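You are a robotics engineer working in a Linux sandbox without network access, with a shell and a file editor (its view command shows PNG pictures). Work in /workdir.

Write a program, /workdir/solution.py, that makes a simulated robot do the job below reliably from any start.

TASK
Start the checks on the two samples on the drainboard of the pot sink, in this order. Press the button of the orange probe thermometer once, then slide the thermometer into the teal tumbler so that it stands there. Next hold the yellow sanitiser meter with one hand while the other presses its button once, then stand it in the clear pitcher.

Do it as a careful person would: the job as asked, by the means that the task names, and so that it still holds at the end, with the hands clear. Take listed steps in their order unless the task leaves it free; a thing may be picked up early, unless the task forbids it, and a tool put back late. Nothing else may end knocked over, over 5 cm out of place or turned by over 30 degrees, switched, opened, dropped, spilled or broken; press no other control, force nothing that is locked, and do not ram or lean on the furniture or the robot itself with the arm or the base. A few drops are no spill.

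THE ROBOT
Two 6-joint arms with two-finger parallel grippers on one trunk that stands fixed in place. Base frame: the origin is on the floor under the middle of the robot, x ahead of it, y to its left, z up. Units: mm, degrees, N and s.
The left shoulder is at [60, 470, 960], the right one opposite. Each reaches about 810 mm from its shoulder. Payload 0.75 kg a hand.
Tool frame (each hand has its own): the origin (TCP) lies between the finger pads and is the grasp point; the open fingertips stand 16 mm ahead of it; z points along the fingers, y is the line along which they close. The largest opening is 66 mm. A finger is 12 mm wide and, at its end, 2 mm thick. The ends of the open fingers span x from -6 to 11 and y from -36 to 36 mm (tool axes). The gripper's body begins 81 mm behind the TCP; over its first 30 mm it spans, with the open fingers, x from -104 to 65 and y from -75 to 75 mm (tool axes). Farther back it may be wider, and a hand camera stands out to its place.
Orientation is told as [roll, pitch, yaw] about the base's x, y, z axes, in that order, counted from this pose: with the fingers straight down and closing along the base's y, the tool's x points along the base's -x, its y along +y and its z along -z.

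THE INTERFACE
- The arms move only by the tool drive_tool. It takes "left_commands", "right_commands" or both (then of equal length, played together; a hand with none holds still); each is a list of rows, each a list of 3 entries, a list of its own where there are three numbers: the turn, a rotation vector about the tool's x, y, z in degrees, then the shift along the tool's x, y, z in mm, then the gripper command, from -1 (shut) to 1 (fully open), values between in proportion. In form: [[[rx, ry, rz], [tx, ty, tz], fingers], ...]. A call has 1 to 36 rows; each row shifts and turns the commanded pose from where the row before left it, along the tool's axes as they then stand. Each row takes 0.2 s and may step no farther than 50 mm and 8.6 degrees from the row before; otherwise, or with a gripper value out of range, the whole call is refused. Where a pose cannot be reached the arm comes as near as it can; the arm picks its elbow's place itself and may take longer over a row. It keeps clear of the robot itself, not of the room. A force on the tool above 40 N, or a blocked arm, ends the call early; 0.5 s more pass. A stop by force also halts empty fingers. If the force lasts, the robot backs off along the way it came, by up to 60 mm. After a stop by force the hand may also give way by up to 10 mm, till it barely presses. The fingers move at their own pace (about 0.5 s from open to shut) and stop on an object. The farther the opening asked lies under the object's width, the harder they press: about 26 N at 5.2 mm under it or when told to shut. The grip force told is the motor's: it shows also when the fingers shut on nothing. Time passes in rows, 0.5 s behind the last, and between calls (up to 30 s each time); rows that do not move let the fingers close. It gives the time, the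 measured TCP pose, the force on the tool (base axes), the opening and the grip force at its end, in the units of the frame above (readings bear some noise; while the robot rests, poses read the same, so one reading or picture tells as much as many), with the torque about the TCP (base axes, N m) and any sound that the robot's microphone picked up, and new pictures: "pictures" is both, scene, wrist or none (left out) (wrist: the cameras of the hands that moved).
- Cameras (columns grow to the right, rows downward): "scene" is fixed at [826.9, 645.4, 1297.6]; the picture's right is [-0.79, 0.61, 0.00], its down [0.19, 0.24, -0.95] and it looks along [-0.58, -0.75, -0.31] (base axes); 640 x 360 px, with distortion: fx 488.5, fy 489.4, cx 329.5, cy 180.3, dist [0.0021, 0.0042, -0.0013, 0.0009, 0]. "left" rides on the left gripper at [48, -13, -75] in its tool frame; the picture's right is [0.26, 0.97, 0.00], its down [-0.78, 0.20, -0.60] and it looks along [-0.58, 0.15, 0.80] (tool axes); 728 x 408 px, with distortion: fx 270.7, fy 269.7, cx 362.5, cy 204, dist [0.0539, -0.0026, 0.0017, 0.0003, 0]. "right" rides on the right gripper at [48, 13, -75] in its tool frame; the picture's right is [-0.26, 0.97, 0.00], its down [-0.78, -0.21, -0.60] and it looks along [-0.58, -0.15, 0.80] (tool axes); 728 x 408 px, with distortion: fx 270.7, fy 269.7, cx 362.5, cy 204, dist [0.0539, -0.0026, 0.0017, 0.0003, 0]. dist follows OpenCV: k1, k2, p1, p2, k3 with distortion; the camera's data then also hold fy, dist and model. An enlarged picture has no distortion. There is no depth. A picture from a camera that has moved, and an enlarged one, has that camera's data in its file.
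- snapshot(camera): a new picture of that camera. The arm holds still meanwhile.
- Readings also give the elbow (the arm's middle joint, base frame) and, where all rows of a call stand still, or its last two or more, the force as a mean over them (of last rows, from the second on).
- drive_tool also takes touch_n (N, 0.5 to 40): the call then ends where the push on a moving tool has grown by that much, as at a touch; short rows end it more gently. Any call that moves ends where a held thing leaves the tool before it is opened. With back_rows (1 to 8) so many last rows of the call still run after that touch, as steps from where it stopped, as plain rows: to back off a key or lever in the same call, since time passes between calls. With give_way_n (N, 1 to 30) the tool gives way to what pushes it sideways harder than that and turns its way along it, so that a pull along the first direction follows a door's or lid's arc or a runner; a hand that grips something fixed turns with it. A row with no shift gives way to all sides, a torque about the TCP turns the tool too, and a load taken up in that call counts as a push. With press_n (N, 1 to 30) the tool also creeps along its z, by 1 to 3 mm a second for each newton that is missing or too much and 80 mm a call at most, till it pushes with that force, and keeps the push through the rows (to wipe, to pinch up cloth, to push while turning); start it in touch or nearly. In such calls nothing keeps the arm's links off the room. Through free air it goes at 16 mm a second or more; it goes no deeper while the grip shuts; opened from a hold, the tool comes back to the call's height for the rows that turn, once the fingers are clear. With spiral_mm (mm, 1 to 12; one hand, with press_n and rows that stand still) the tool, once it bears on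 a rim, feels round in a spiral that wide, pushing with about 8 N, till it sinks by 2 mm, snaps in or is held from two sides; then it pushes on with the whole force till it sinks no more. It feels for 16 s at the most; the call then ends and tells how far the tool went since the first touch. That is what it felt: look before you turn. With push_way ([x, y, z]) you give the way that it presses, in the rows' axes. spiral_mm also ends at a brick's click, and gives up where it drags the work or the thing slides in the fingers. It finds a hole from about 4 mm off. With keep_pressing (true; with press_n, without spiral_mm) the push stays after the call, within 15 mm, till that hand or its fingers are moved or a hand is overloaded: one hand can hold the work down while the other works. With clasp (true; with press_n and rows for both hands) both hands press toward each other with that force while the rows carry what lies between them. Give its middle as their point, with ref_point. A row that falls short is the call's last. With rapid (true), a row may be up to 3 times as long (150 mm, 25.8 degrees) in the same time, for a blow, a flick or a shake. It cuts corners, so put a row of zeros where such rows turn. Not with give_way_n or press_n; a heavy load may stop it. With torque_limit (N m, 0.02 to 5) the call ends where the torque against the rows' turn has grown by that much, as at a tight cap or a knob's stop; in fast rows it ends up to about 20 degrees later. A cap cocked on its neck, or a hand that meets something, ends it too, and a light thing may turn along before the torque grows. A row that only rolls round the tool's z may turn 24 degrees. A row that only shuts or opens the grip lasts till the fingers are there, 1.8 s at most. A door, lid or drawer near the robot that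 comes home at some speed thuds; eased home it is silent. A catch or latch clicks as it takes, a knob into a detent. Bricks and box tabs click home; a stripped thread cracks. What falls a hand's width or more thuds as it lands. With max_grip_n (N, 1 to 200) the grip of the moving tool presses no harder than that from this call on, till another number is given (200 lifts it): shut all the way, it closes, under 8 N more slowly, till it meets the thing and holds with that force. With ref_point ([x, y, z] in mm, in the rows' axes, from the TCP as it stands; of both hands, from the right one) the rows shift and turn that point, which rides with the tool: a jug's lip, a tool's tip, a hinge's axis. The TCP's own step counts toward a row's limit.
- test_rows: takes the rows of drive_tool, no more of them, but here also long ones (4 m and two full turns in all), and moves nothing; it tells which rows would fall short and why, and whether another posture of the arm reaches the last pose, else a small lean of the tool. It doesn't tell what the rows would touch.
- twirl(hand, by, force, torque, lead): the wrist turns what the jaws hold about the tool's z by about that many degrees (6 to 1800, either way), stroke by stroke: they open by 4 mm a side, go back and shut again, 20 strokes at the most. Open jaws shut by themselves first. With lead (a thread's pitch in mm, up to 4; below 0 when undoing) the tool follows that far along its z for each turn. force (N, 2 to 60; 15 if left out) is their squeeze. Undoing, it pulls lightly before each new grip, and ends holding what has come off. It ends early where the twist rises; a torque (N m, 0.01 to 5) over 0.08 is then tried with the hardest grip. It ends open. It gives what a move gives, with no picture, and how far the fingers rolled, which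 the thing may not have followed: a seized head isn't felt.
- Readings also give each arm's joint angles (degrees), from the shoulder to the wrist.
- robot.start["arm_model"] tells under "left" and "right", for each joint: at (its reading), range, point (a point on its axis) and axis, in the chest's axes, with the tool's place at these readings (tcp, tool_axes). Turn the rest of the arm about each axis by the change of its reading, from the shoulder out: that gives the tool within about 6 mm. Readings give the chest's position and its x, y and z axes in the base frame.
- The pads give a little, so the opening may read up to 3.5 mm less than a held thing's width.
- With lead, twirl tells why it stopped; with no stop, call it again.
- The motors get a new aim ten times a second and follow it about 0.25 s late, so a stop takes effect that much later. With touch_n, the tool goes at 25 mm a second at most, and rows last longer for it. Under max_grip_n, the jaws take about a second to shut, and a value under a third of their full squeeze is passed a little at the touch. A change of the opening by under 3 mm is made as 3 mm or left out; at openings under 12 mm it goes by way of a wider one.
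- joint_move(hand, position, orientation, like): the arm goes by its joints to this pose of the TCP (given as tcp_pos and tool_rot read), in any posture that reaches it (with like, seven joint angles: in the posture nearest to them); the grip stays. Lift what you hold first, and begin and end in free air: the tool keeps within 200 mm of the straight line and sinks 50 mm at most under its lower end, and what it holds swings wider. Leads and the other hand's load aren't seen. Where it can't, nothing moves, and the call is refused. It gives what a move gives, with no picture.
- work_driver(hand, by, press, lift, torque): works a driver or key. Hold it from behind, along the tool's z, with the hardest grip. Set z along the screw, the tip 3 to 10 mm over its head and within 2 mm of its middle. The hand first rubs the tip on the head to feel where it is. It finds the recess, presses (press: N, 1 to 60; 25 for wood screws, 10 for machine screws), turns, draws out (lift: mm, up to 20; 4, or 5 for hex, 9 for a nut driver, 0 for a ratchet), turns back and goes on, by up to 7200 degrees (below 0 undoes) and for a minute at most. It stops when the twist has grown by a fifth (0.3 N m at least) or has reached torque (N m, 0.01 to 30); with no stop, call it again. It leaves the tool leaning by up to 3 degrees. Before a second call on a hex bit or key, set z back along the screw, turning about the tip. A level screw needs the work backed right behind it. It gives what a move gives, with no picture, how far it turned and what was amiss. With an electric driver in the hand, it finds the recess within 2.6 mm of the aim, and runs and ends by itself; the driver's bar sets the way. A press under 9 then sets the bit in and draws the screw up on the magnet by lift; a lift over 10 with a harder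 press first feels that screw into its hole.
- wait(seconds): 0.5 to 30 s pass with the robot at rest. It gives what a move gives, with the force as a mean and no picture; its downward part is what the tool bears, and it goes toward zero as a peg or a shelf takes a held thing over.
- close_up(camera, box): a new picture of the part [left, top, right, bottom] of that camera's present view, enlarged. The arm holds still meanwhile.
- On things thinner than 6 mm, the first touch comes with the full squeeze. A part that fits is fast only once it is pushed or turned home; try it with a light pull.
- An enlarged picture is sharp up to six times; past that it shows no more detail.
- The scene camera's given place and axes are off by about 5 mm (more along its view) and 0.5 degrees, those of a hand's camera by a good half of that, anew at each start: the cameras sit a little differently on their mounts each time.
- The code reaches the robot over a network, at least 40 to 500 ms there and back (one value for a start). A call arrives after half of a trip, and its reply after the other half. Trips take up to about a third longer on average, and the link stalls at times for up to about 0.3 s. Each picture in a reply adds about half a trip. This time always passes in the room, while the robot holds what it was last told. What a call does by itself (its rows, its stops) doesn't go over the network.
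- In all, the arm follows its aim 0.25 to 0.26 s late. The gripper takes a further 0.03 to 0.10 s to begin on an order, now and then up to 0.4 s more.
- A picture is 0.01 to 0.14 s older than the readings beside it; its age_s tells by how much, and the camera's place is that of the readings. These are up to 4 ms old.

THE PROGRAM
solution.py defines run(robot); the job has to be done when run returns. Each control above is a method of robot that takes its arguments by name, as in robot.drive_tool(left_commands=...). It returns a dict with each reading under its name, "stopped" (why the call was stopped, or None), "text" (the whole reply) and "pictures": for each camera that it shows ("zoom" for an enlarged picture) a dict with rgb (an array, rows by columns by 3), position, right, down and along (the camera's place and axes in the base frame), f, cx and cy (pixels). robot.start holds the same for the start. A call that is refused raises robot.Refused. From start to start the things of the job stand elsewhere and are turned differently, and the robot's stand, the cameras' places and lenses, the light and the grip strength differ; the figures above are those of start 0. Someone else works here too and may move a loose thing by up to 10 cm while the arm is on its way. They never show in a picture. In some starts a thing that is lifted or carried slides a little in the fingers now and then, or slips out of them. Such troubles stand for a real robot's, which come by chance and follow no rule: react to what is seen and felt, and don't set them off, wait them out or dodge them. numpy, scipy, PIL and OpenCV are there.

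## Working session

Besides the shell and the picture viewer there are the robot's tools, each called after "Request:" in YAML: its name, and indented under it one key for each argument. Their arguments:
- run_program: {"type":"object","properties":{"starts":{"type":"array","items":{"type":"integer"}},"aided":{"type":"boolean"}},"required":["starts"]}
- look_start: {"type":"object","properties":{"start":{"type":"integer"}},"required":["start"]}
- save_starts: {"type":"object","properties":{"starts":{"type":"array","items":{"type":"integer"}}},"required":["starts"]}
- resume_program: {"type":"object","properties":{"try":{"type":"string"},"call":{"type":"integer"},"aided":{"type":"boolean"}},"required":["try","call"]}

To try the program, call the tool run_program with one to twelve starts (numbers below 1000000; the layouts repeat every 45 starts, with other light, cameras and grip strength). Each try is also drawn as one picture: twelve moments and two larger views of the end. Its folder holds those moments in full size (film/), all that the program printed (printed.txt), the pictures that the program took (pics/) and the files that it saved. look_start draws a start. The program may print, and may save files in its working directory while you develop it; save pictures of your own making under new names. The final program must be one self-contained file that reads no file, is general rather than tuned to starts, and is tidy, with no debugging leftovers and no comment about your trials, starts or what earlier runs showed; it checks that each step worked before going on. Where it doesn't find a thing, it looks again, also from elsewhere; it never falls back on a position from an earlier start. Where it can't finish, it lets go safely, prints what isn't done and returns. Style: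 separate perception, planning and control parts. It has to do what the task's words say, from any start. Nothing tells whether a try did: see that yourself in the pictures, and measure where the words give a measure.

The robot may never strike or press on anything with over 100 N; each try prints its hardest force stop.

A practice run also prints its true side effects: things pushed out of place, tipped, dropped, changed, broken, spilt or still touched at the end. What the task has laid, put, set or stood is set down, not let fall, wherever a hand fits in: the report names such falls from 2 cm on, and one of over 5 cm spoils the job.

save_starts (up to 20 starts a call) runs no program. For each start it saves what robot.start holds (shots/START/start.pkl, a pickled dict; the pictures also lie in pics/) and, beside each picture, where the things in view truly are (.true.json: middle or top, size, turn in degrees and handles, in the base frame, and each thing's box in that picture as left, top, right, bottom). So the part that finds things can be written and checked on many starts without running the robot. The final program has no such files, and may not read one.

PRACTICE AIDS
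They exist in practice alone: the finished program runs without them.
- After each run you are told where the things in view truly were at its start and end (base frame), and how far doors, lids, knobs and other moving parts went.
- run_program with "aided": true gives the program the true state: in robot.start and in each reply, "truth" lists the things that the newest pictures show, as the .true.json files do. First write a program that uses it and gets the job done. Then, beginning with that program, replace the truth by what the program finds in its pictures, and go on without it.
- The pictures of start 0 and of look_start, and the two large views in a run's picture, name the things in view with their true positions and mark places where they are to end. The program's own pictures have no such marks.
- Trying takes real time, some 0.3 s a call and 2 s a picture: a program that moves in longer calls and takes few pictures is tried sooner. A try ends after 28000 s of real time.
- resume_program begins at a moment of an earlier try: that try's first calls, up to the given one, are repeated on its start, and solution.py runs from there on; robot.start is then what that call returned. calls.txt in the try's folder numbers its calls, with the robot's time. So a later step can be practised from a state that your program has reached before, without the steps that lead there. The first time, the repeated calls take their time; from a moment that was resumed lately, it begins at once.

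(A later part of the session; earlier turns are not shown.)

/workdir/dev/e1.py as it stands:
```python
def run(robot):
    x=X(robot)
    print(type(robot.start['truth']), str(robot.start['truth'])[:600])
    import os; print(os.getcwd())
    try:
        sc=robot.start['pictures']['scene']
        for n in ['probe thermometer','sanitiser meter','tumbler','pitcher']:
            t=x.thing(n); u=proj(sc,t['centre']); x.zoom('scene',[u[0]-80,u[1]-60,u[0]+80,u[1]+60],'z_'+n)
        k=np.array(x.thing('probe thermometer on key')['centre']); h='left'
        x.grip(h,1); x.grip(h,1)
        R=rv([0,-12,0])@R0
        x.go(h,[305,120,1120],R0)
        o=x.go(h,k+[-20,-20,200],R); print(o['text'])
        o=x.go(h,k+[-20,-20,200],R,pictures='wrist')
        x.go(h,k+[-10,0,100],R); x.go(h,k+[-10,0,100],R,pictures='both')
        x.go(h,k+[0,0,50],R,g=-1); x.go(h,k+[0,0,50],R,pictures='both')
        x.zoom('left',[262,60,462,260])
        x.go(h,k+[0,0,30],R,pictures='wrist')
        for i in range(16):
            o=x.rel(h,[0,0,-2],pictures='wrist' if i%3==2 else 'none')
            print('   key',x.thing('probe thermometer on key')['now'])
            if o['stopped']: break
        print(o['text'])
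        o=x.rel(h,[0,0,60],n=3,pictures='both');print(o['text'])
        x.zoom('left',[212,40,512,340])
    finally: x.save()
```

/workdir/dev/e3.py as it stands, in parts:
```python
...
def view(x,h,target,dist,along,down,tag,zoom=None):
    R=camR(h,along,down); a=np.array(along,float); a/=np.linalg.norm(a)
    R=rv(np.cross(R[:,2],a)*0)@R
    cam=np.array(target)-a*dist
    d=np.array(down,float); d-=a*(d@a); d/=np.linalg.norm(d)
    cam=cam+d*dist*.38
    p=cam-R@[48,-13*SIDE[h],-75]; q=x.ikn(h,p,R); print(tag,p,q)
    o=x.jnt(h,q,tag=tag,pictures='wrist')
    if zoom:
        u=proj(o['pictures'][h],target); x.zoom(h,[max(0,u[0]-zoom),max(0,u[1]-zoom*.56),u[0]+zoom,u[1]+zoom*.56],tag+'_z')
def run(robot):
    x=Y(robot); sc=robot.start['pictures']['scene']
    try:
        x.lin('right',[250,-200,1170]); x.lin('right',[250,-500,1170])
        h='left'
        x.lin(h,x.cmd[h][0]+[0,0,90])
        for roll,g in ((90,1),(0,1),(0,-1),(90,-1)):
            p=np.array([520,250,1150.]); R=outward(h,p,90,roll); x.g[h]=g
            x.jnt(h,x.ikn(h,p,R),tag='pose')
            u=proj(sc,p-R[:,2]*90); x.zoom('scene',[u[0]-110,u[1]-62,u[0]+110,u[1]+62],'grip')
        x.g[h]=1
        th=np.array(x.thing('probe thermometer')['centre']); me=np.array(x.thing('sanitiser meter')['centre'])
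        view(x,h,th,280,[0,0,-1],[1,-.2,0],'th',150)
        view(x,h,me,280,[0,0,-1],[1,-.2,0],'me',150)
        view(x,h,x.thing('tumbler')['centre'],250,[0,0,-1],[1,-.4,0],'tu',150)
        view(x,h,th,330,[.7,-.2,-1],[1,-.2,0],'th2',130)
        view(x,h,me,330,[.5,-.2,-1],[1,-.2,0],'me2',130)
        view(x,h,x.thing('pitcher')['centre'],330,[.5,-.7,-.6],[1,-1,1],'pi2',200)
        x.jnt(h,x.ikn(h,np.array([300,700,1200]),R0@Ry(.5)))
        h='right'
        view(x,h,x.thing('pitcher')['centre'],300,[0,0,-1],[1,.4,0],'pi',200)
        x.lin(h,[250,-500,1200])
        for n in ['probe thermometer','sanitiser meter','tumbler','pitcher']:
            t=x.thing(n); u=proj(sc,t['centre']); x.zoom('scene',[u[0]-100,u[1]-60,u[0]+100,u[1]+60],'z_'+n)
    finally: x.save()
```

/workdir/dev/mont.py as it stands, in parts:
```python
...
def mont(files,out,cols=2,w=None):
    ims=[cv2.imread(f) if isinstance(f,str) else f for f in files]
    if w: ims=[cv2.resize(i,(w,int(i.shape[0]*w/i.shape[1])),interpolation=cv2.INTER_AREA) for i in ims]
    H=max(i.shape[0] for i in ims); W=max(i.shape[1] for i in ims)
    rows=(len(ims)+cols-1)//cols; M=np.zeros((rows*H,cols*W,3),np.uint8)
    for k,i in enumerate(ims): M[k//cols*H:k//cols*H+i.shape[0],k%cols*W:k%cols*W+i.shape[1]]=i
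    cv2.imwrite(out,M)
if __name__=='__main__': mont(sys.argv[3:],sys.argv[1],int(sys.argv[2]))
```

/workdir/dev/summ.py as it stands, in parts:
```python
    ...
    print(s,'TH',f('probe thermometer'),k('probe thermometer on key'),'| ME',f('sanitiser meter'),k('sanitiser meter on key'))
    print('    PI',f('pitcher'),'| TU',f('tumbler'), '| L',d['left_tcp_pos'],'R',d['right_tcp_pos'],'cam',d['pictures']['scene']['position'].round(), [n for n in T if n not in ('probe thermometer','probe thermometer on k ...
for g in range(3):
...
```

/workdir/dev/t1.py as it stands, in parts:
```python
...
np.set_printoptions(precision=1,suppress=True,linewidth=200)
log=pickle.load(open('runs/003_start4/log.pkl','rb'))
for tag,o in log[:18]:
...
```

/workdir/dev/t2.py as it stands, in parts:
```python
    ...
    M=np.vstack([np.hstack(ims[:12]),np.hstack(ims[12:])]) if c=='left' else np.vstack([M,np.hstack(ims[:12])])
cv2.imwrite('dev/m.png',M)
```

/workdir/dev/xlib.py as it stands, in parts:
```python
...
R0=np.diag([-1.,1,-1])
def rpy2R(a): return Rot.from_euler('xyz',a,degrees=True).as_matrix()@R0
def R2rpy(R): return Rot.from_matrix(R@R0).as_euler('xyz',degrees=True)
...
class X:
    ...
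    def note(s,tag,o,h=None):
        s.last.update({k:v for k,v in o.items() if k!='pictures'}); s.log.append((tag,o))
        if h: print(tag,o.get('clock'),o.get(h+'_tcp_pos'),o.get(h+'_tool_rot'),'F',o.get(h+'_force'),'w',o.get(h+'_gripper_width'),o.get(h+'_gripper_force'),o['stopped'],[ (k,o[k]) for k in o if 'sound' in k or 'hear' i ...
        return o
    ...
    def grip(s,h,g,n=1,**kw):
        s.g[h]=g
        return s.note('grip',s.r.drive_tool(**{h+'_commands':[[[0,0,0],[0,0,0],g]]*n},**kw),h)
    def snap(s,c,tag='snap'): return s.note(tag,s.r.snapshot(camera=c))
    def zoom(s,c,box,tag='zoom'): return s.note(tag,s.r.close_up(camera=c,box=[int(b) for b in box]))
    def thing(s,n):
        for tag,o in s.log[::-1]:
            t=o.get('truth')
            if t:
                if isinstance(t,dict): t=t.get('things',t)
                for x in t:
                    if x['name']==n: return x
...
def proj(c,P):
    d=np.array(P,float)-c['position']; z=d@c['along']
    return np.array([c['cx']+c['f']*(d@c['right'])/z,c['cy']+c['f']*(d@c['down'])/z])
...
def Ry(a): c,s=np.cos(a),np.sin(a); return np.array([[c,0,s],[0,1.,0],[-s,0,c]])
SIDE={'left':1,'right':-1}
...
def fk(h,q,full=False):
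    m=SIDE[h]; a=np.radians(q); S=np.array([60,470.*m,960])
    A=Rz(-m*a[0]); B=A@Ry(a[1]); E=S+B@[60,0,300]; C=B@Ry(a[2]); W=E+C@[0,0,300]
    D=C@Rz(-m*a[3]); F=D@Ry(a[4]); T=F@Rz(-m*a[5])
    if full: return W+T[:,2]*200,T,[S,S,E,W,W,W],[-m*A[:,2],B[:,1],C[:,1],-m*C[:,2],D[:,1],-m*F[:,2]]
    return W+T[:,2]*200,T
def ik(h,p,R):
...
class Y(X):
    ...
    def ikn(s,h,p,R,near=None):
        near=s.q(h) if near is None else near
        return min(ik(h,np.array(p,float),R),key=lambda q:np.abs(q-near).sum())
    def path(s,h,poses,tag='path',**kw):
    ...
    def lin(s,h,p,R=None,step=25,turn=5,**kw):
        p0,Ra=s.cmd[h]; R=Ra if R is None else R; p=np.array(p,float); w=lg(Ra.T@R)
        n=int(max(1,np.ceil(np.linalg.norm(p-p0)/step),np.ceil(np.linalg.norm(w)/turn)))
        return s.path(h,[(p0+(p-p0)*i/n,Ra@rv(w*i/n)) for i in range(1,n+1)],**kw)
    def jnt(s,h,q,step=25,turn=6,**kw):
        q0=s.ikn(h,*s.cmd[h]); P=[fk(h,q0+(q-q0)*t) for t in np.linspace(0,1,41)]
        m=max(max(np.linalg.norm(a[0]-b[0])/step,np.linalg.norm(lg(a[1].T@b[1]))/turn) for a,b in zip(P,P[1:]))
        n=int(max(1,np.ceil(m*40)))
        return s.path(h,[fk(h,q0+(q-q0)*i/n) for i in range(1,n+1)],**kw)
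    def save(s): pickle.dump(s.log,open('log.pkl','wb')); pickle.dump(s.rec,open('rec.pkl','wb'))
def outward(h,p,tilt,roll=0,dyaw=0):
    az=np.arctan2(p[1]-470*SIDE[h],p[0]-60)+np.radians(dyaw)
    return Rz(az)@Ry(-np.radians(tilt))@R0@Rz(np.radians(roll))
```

```bash
cd /workdir; python3 - <<'E'
s=open('dev/xlib.py').read()
s=s.replace("    def zoom(s,c,box,tag='zoom'): return s.note(tag,s.r.close_up(camera=c,box=[int(b) for b in box]))",
"""    def zoom(s,c,box,tag='zoom'):
        W,H=(640,360) if c=='scene' else (728,408)
        return s.note(tag,s.r.close_up(camera=c,box=[int(b) for b in np.clip(box,0,[W,H,W,H])]))""")
s=s.replace("    def save(s): pickle.dump(s.log,open('log.pkl','wb')); pickle","""    def jm(s,h,q,tag='jm'):
        p,R=fk(h,q); o=s.note(tag,s.r.joint_move(hand=h,position=list(map(float,p)),orientation=list(map(float,R2rpy(R))),like=list(map(float,np.insert(q,2,0)))),h); s.cmd[h]=(p,R); return o
    def save(s): pickle.dump(s.log,open('log.pkl','wb')); pickle""")
open('dev/xlib.py','w').write(s)
s=open('dev/e3.py').read()
s=s.replace("p=np.array([520,250,1150.]); R=outward(h,p,90,roll); x.g[h]=g\n            x.jnt(h,x.ikn(h,p,R),tag='pose')","p=np.array([560,100,1200.]); R=outward(h,p,90,roll); x.grip(h,g)\n            x.jm(h,ik(h,p,R)[1],tag='pose')")
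s=s.replace("q=x.ikn(h,p,R); print(tag,p,q)\n    o=x.jnt(h,q,tag=tag,pictures='wrist')","Q=ik(h,p,R); print(tag,p,Q)\n    if not Q: return\n    try: x.jm(h,Q[0])\n    except x.r.Refused as e: print(e); return\n    o=x.snap(h,tag)")
s=s.replace("x.g[h]=1\n","x.grip(h,1)\n").replace("x.jnt(h,x.ikn(h,np.array([300,700,1200]),R0@Ry(.5)))","x.jm(h,ik(h,np.array([300,700,1200]),R0@Ry(-.5))[0])").replace("x.lin(h,[250,-500,1200])","x.jm(h,ik(h,np.array([300,-600,1200]),R0@Ry(-.5))[0])")
open('dev/e3.py','w').write(s)
E
cat dev/xlib.py dev/e3.py > solution.py
```

```text
(no output)
```

Request:
run_program:
  starts: [10]
  aided: true

```text
start 10: the program ran to its end; ended at 26 s after 22 calls; force stops 0; side effects: none; picture: runs/006_start10/film.png
truly, at the start (base frame, mm): probe thermometer on key middle [572.0, 123.0, 922.0], slid to -0.0 (shut 0.0, open 4.0); probe thermometer middle [555.0, 32.0, 904.0], turned -11.0 degrees; sanitiser meter middle [433.0, 41.0, 904.0], turned 180.0 degrees; sanitiser meter on key middle [433.0, -55.0, 922.0], slid to -0.0 (shut 0.0, open 4.0); pitcher middle [538.0, -228.0, 977.0], turned -8.0 degrees; tumbler middle [471.0, 233.0, 956.0], turned 118.0 degrees; glass rinser star middle [480.0, 1110.0, 909.0], slid to -0.0 (shut 0.0, open 8.0)
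truly, at the end (base frame, mm): probe thermometer on key middle [572.0, 123.0, 922.0], slid to -0.0 (shut 0.0, open 4.0); probe thermometer middle [555.0, 32.0, 904.0], turned -11.0 degrees; sanitiser meter middle [433.0, 41.0, 904.0], turned 180.0 degrees; sanitiser meter on key middle [433.0, -55.0, 922.0], slid to -0.0 (shut 0.0, open 4.0); pitcher sink top [506.0, -224.0, 897.0], turned -8.0 degrees
truly, parts that move: probe thermometer on key slides from 0 (shut) to 4 (open) mm: -0 at the start, -0 to -0 on the way, -0 at the end; sanitiser meter on key slides from 0 (shut) to 4 (open) mm: -0 at the start, -0 to -0 on the way, -0 at the end; glass rinser star slides from 0 (shut) to 8 (open) mm: -0 at the start, -0 to -0 on the way, -0 at the end
path 1.6 [251.8, -196.1, 1160.3] [-1.6, 1.4, 0.0] F [-0.6, 0.4, -8.8] w 66.0 0.1 None []
path 4.7 [251.9, -501.7, 1167.2] [0.6, 0.9, 0.2] F [7.6, 0.0, 7.1] w 66.0 0.1 None []
path 6.2 [311.8, 730.2, 1161.8] [-1.1, 1.3, 0.0] F [-10.6, -11.4, -12.4] w 66.0 0.0 None []
grip 7.0 [312.0, 730.5, 1162.4] [-1.0, 1.3, 0.0] F [-10.8, -11.7, -14.0] w 66.0 0.1 None []
pose 10.2 [561.9, 101.1, 1195.5] [89.1, 0.1, -126.3] F [0.9, -1.4, 6.9] w 66.0 0.1 None []
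grip 11.4 [561.8, 100.8, 1195.0] [89.1, 0.2, -126.4] F [0.3, -1.3, 7.5] w 66.0 0.0 None []
solution.py:127: UserWarning: Gimbal lock detected. Setting third angle to zero since it is not possible to uniquely determine all angles.
  x.jm(h,ik(h,p,R)[1],tag='pose')
pose 13.4 [561.3, 99.3, 1194.9] [41.5, -89.2, -77.9] F [1.3, 0.9, 4.5] w 66.0 0.1 None []
grip 14.7 [561.0, 98.6, 1194.1] [11.0, -89.3, -47.6] F [0.4, 0.3, 3.2] w 0.0 25.3 None []
pose 15.5 [561.0, 98.6, 1193.7] [8.2, -89.3, -44.8] F [-0.6, 1.7, 3.6] w 0.0 25.6 None []
grip 16.6 [561.0, 98.6, 1193.5] [5.1, -89.2, -41.7] F [-0.3, 1.4, 2.7] w 0.0 26.1 None []
pose 18.6 [561.4, 99.0, 1193.0] [89.2, 0.0, -126.4] F [-0.9, 2.7, 2.7] w 0.0 25.9 None []
grip 20.1 [561.5, 99.0, 1192.2] [89.1, 0.2, -126.4] F [-4.6, 2.5, -0.2] w 65.5 0.0 None []
th [ 654.74215643   12.38333164 1094.13702522] []
me [ 532.74215643   21.38333164 1094.13702522] []
tu [ 554.91804865  199.78316124 1116.13702522] []
th2 [ 515.79434048   56.06009544 1168.77711513] []
me2 [ 433.09082831   68.05299315 1171.37804686] []
pi2 [ 477.43881355 -113.14017621 1212.29227825] []
jm 23.0 [303.0, 705.2, 1186.4] [-1.5, -27.3, 0.4] F [2.0, 2.0, -6.2] w 65.5 0.0 None []
pi [ 639.55910577 -187.72673839 1187.13702522] []
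jm 24.5 [299.5, -598.9, 1192.6] [1.1, -27.3, -0.2] F [-3.0, 4.0, -10.3] w 66.0 0.0 None []
```

```bash
cd /workdir; cat > dev/t4.py <<'E'
import sys; sys.path.insert(0,'dev')
from xlib import *; import cv2; from mont import mont
log=pickle.load(open('runs/006_start10/log.pkl','rb')); ims=[]
for tag,o in log:
    if 'left_tcp_pos' in o: last=o
    if tag=='grip' and 'zoom' in o.get('pictures',{}):
        c=o['pictures']['zoom']; p=np.array(last['left_tcp_pos']); R=rpy2R(last['left_tool_rot'])
        v=R.T@(p-c['position']); print(v/np.linalg.norm(v),np.linalg.norm(v))
        k=0 if abs(R[2,0])<.5 else 1
        a,b=np.meshgrid(np.arange(-150,150,1/2.5),np.arange(-260,40,1/2.5))
        P=p+a[...,None]*R[:,k]+b[...,None]*R[:,2]; d=P-c['position']; z=d@c['along']
        im=cv2.remap(c['rgb'][...,::-1],(c['cx']+c['f']*(d@c['right'])/z).astype('f'),(c['cy']+c['f']*(d@c['down'])/z).astype('f'),1)
        im=(255*(im/255)**.7).astype('u1')
        for t in range(-140,150,20): im[:,int((t+150)*2.5)]=im[:,int((t+150)*2.5)]//2+[0,0,100]; cv2.putText(im,str(t),(int((t+150)*2.5)-14,12),0,.4,(0,255,255))
        for t in range(-240,40,20): im[int((t+260)*2.5)]=im[int((t+260)*2.5)]//2+[0,0,100]; cv2.putText(im,str(t),(0,int((t+260)*2.5)),0,.4,(0,255,255))
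        ims.append(im)
mont(ims[:3],'dev/m.png',3)
E
python3 dev/t4.py
```

```text
[-0.09436668 -0.94386825  0.31655592] 906.7462379298852
[ 0.94446984 -0.10283702  0.31209176] 907.6603219266556
[ 0.94470764 -0.09535985  0.31374188] 908.9211847019523
[-0.0940836  -0.94439567  0.31506362] 909.5579640682611
```

View /workdir/dev/m.png

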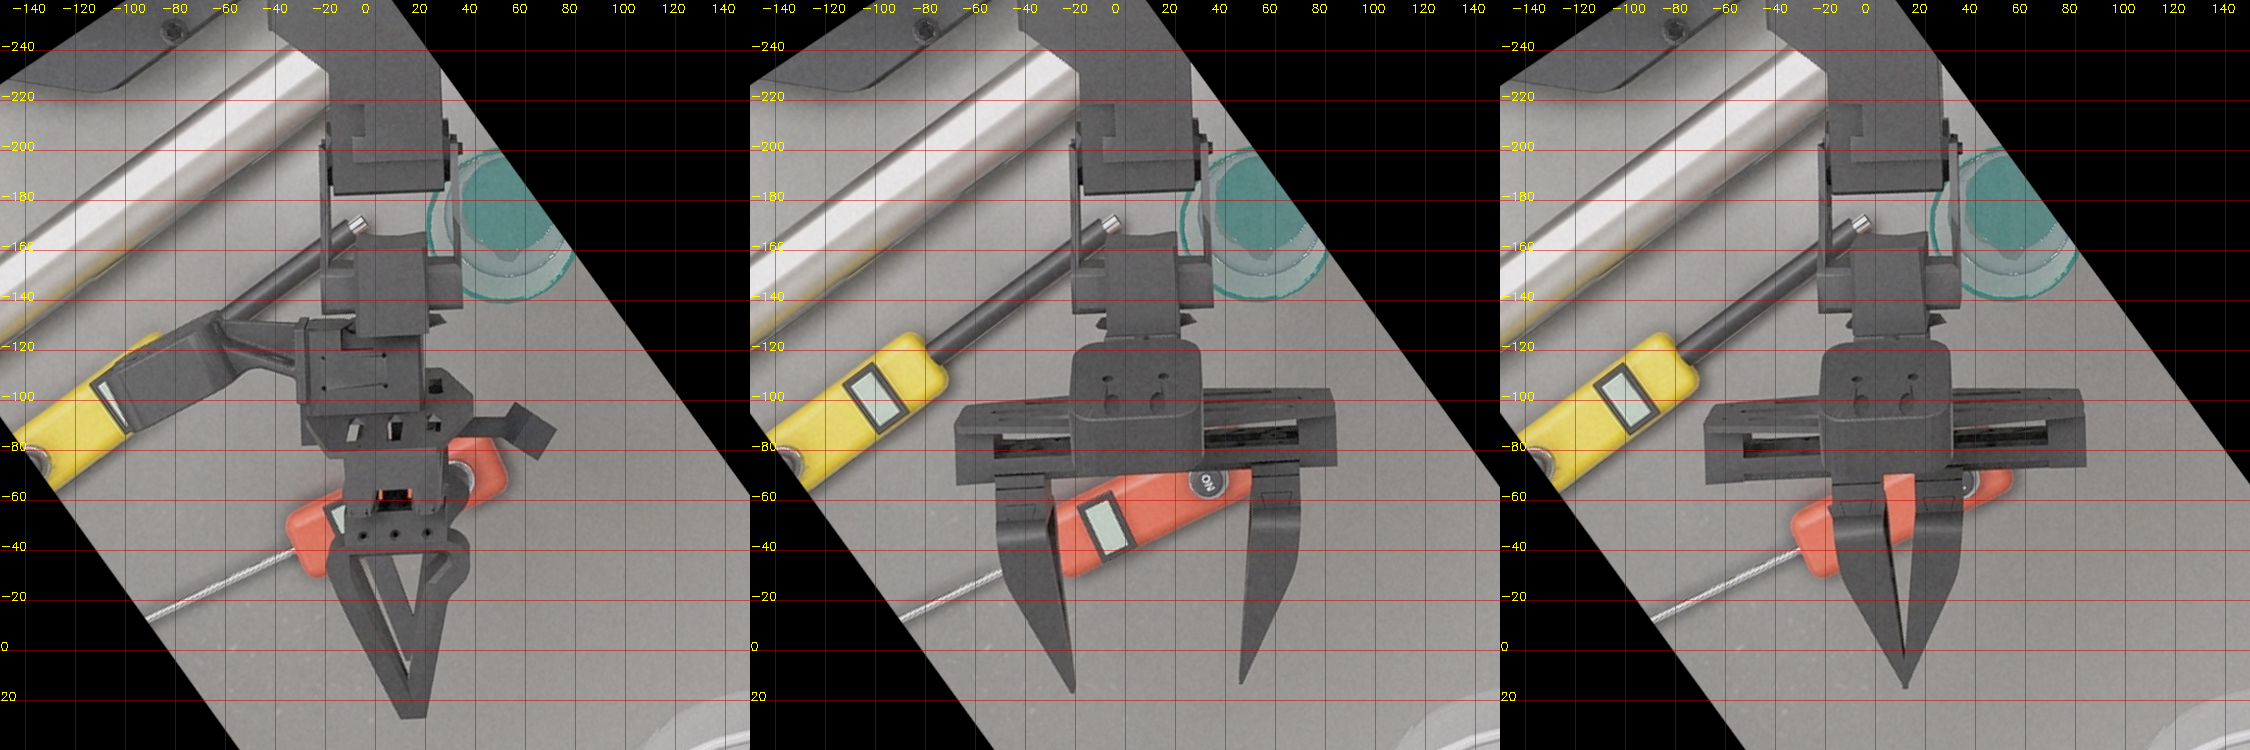

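```bash
cd /workdir; cat > dev/e4.py <<'E'
def CAM(h):
    m=SIDE[h]; a=np.array([-.576,.152*m,.803]); r=np.array([.256*m,.967,0]); r-=a*(r@a)/(a@a); a/=np.linalg.norm(a); r/=np.linalg.norm(r); return np.c_[r,np.cross(a,r),a]
def view(x,h,target,dist,tilt,roll,tag,zoom=None,g=1,dyaw=0):
    target=np.array(target,float); R=outward(h,target,tilt,roll,dyaw); ray=R@CAM(h)@[0,-.33,1]; ray/=np.linalg.norm(ray)
    p=target-ray*dist-R@[48,-13*SIDE[h],-75]; Q=ik(h,p,R)
    if not Q: print(tag,'no ik'); return
    x.g[h]=g
    o=x.jnt(h,Q[0],tag=tag); o=x.snap(h,tag); x.log[-1][1].update({k:v for k,v in x.last.items() if k.startswith(h)})
    if zoom:
        u=proj(o['pictures'][h],target); x.zoom(h,[u[0]-zoom,u[1]-zoom*.56,u[0]+zoom,u[1]+zoom*.56],tag+'_z')
def run(robot):
    x=Y(robot); sc=robot.start['pictures']['scene']
    try:
        x.lin('right',[250,-200,1170]); x.lin('right',[250,-500,1170])
        h='left'
        x.lin(h,x.cmd[h][0]+[0,0,90])
        th=x.thing('probe thermometer')['centre']; me=x.thing('sanitiser meter')['centre']; tu=x.thing('tumbler')['centre']; pi=x.thing('pitcher')['centre']
        tk=np.array(x.thing('probe thermometer on key')['centre']); mk=np.array(x.thing('sanitiser meter on key')['centre'])
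        view(x,h,tu,260,20,160,'tu',150)
        view(x,h,th,270,45,160,'th',160)
        view(x,h,me,270,45,160,'me',160)
        view(x,h,(tk+th)/2,200,45,160,'tb',130)
        view(x,h,(mk+me)/2,200,45,160,'mb',130)
        for tilt,roll in ((45,100),(45,45),(35,0),(45,-45),(45,-100),(45,-160),(60,-160),(60,-90)):
            view(x,h,(tk+th)/2,260,tilt,roll,'tb',130 if roll==0 else None)
        view(x,h,(mk+me)/2,260,35,0,'mb',130)
        view(x,h,pi,330,35,0,'pi',180)
        x.jnt(h,ik(h,np.array([300,700,1200]),R0@Ry(.5))[0])
        h='right'
        view(x,h,pi,330,40,160,'pi',180)
        for tilt,roll in ((45,160),(45,90),(35,0),(45,-90),(45,-160)):
            view(x,h,(mk+me)/2,260,tilt,roll,'mb')
        x.jnt(h,ik(h,np.array([300,-600,1200]),R0@Ry(.5))[0])
        for n in ['probe thermometer','sanitiser meter','tumbler','pitcher']:
            t=x.thing(n); u=proj(sc,t['centre']); x.zoom('scene',[u[0]-80,u[1]-60,u[0]+80,u[1]+60],'z_'+n)
    finally: x.save()
E
cat dev/xlib.py dev/e4.py > solution.py
```

```text
(no output)
```

Request:
run_program:
  starts: [10]
  aided: true

```text
start 10: the program ran to its end; ended at 110 s after 60 calls; force stops 0; side effects: none; picture: runs/007_start10/film.png
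truly, at the start (base frame, mm): probe thermometer on key middle [572.0, 123.0, 922.0], slid to -0.0 (shut 0.0, open 4.0); probe thermometer middle [555.0, 32.0, 904.0], turned -11.0 degrees; sanitiser meter middle [433.0, 41.0, 904.0], turned 180.0 degrees; sanitiser meter on key middle [433.0, -55.0, 922.0], slid to -0.0 (shut 0.0, open 4.0); pitcher middle [538.0, -228.0, 977.0], turned -8.0 degrees; tumbler middle [471.0, 233.0, 956.0], turned 118.0 degrees; glass rinser star middle [480.0, 1110.0, 909.0], slid to -0.0 (shut 0.0, open 8.0)
truly, at the end (base frame, mm): probe thermometer on key middle [572.0, 123.0, 922.0], slid to -0.0 (shut 0.0, open 4.0); probe thermometer middle [555.0, 32.0, 904.0], turned -11.0 degrees; sanitiser meter middle [433.0, 41.0, 904.0], turned 180.0 degrees; sanitiser meter on key middle [433.0, -55.0, 922.0], slid to -0.0 (shut 0.0, open 4.0); pitcher middle [554.0, -238.0, 977.0], turned 9.0 degrees
truly, parts that move: probe thermometer on key slides from 0 (shut) to 4 (open) mm: -0 at the start, -0 to -0 on the way, -0 at the end; sanitiser meter on key slides from 0 (shut) to 4 (open) mm: -0 at the start, -0 to -0 on the way, -0 at the end; glass rinser star slides from 0 (shut) to 8 (open) mm: -0 at the start, -0 to -0 on the way, -0 at the end
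 21.7, -9.2]
left_force: [-14.4, -4.5, -11.8]
left_wrist_torque: [0.09, -0.38, -0.17]
left_gripper_width: 66.0
left_gripper_force: 0.1
left_joint angles: [-21.3, 13.7, 0.0, 53.8, -21.8, 125.5, -42.8]
left_elbow: [180.0, 517.0, 1237.1]
left hand out of reach, approached as far as the arm can: row 29 (row 29: joint 5 at its end (1 is at the shoulder); short by 16.0 mm and 3.0 degrees)
right_tcp_pos: [249.1, -502.7, 1167.9]
right_tool_rot: [0.6, 0.7, 0.0]
right_force: [1.1, -1.0, -0.2]
right_wrist_torque: [-0.05, -0.02, -0.04]
right_gripper_width: 66.0
right_gripper_force: 0.1
right_joint angles: [-10.3, -27.0, 0.0, 94.8, 0.5, 113.0, -10.1]
right_elbow: [-22.3, -454.8, 1254.1]
left joints allow a turn about the tool's z of: [130.0, -210.0]
chest position: [-0.0, -0.1, 959.9]
chest axes: [[1.0, 0.0, 0.0], [0.0, 1.0, 0.0], [0.0, 0.0, 1.0]]
pi 81.8 [433.4, -279.7, 1194.0] [15.5, 37.1, -127.7] F [-10.4, -6.8, -11.2] w 66.0 0.0 None []
mb 85.1 [369.4, -83.8, 1065.3] [19.5, 42.3, -101.3] F [2.2, 1.1, 8.0] w 66.0 0.1 None []
mb 88.5 [338.5, -77.1, 1031.9] [43.9, 0.1, -39.2] F [9.7, 13.9, 2.3] w 66.0 0.0 None []
mb 92.7 [346.6, -100.2, 1037.7] [0.2, -35.1, 51.0] F [-9.5, -10.4, -4.1] w 66.0 0.1 None []
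mb 96.8 [378.2, -122.9, 1021.3] [-43.9, -0.5, 141.2] F [12.3, 12.1, 1.5] w 66.0 0.1 None []
mb 100.1 [381.6, -101.3, 1055.1] [-19.4, 41.5, -156.8] F [-9.4, -11.4, -6.6] w 66.0 0.1 None []
path 108.2 [350.0, -573.5, 1161.4] [4.7, 19.5, 30.6] F [-13.0, 3.2, -12.1] w 66.0 0.2 None []
path 109.1 [348.5, -574.8, 1162.1] [4.6, 19.7, 29.3] F [-7.1, 2.7, -5.6] w 66.0 0.1 None []
clock: 109.1
left_tcp_pos: [370.8, 657.5, 1167.9]
left_tool_rot: [7.7, 21.8, -9.0]
left_force: [-2.1, -1.4, -2.0]
left_wrist_torque: [-0.02, -0.04, 0.0]
left_gripper_width: 66.0
left_gripper_force: 0.0
left_joint angles: [-21.5, 14.0, 0.0, 53.4, -21.9, 125.7, -42.9]
left_elbow: [181.9, 517.9, 1237.0]
right_tcp_pos: [348.5, -574.8, 1162.1]
right_tool_rot: [4.6, 19.7, 29.3]
right_force: [-7.1, 2.7, -5.6]
right_wrist_torque: [-0.03, -0.32, 0.07]
right_gripper_width: 66.0
right_gripper_force: 0.1
right_joint angles: [-13.6, 4.0, 0.0, 67.7, -12.1, 125.5, -47.7]
right_elbow: [137.9, -488.9, 1255.1]
right hand out of reach, approached as far as the arm can: row 1 (row 1: joint 5 at its end (1 is at the shoulder); short by 11.0 mm and 5.0 degrees)
right joints allow a turn about the tool's z of: [220.0, -120.0]
chest position: [-0.0, -0.1, 959.9]
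chest axes: [[1.0, 0.0, 0.0], [0.0, 1.0, 0.0], [0.0, 0.0, 1.0]]
```

```bash
cd /workdir; cat > dev/t5.py <<'E'
import sys; sys.path.insert(0,'dev')
from xlib import *; import cv2; from mont import mont
log=pickle.load(open('runs/007_start10/log.pkl','rb')); ims=[]
for i,(tag,o) in enumerate(log):
    if 'zoom' in o.get('pictures',{}): print(i,tag,end='; '); ims.append(o['pictures']['zoom']['rgb'][...,::-1])
mont([ims[k] for k in (0,1,2,3,4,5,7,8)],'dev/m.png',2)
E
python3 dev/t5.py
```

```text
6 tu_z; 9 th_z; 12 me_z; 15 tb_z; 18 mb_z; 25 tb_z; 40 mb_z; 44 pi_z; 57 z_probe thermometer; 58 z_sanitiser meter; 59 z_tumbler; 60 z_pitcher; 
```

View /workdir/dev/m.png

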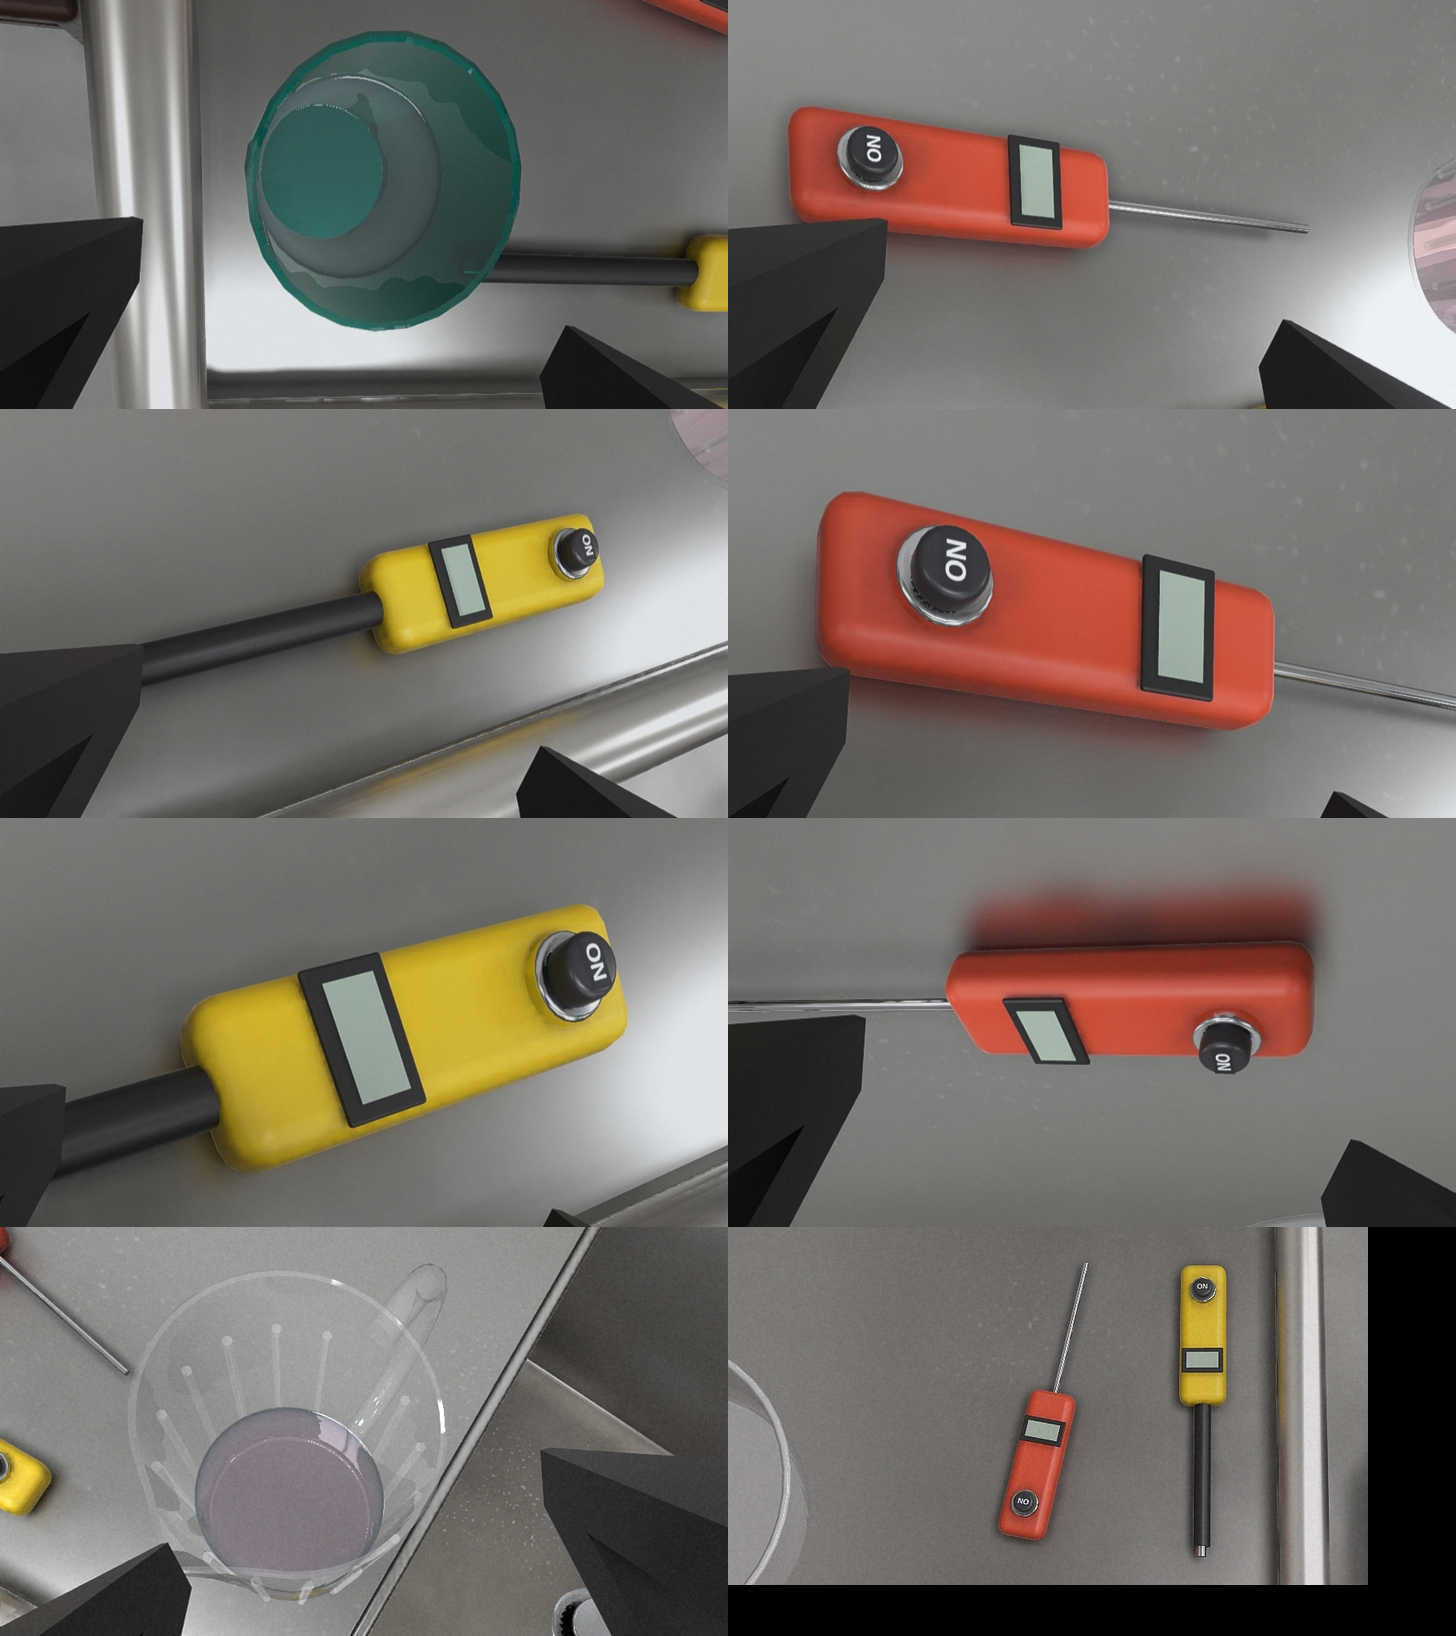

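```bash
cd /workdir; cat > dev/t6.py <<'E'
import sys; sys.path.insert(0,'dev')
from xlib import *; import cv2; from mont import mont
def rect(c,O,U,V,ur,vr,s,step=10):
    a,b=np.meshgrid(np.arange(*ur,1/s),np.arange(*vr,1/s))
    P=np.array(O)+a[...,None]*np.array(U)+b[...,None]*np.array(V); d=P-c['position']; z=d@c['along']
    im=cv2.remap(c['rgb'][...,::-1],(c['cx']+c['f']*(d@c['right'])/z).astype('f'),(c['cy']+c['f']*(d@c['down'])/z).astype('f'),2)
    for t in range(ur[0],ur[1],step): k=int((t-ur[0])*s); im[:,k]=im[:,k]*.75+[60,60,0]; cv2.putText(im,str(t),(k-14,12),0,.4,(0,255,255))
    for t in range(vr[0],vr[1],step): k=int((t-vr[0])*s); im[k]=im[k]*.75+[60,60,0]; cv2.putText(im,str(t),(0,k),0,.4,(0,255,255))
    return im
if __name__=='__main__':
    log=pickle.load(open('runs/007_start10/log.pkl','rb')); c=log[57][1]['pictures']['zoom']
    def ax(y): y=np.radians(y); return [-np.sin(y),np.cos(y),0],[np.cos(y),np.sin(y),0]
    a=rect(c,[555,32,910],*ax(-10.6),(-130,140),(-30,30),5); b=rect(c,[433,41,910],*ax(180),(-130,140),(-30,30),5)
    log=pickle.load(open('runs/003_start4/log.pkl','rb')); ims=[]
    for k,O in ((3,[471,249,893]),(4,[380,-143,893])):
        c=log[k][1]['pictures']['zoom']; d=np.array(O)-c['position']; u=np.array([d[1],-d[0],0]); u/=np.linalg.norm(u); print(d,u)
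        ims.append(rect(c,O,u,[0,0,-1],(-140,100),(-200,20),2.8125,20))
    cv2.imwrite('dev/m.png',np.vstack([a,b,np.hstack(ims)]))
E
python3 dev/t6.py; grep -ho '{"name": "pitcher sink[^}]*}' shots/*/pics/*.true.json | sort -u | head -3;  grep -ho '{"name": "round tub[^}]*}' shots/*/pics/*.true.json | head -2
```

```text
[-144.1 -458.9 -431.3] [-0.95406845  0.29958872  0.        ]
[-235.1 -850.9 -431.3] [-0.96388539  0.26631738  0.        ]
{"name": "pitcher sink", "top": [347.0, -304.0, 897.0], "size": [80.0, 80.0], "yaw": -21.0}
{"name": "pitcher sink", "top": [380.0, -245.0, 897.0], "size": [80.0, 80.0], "yaw": 0.0}
{"name": "pitcher sink", "top": [391.0, -307.0, 897.0], "size": [80.0, 80.0], "yaw": 148.0}
{"name": "round tub", "centre": [753.0, 130.0, 947.0], "size": [236.0, 230.0, 108.0], "yaw": -90.0, "tilt": 0, "foot_top_z": [893.0, 1001.0], "box": [124, 265, 299, 417]}
{"name": "round tub", "centre": [753.0, 130.0, 947.0], "size": [236.0, 230.0, 108.0], "yaw": -90.0, "tilt": 0, "foot_top_z": [893.0, 1001.0], "box": [468, 299, 651, 420]}
```

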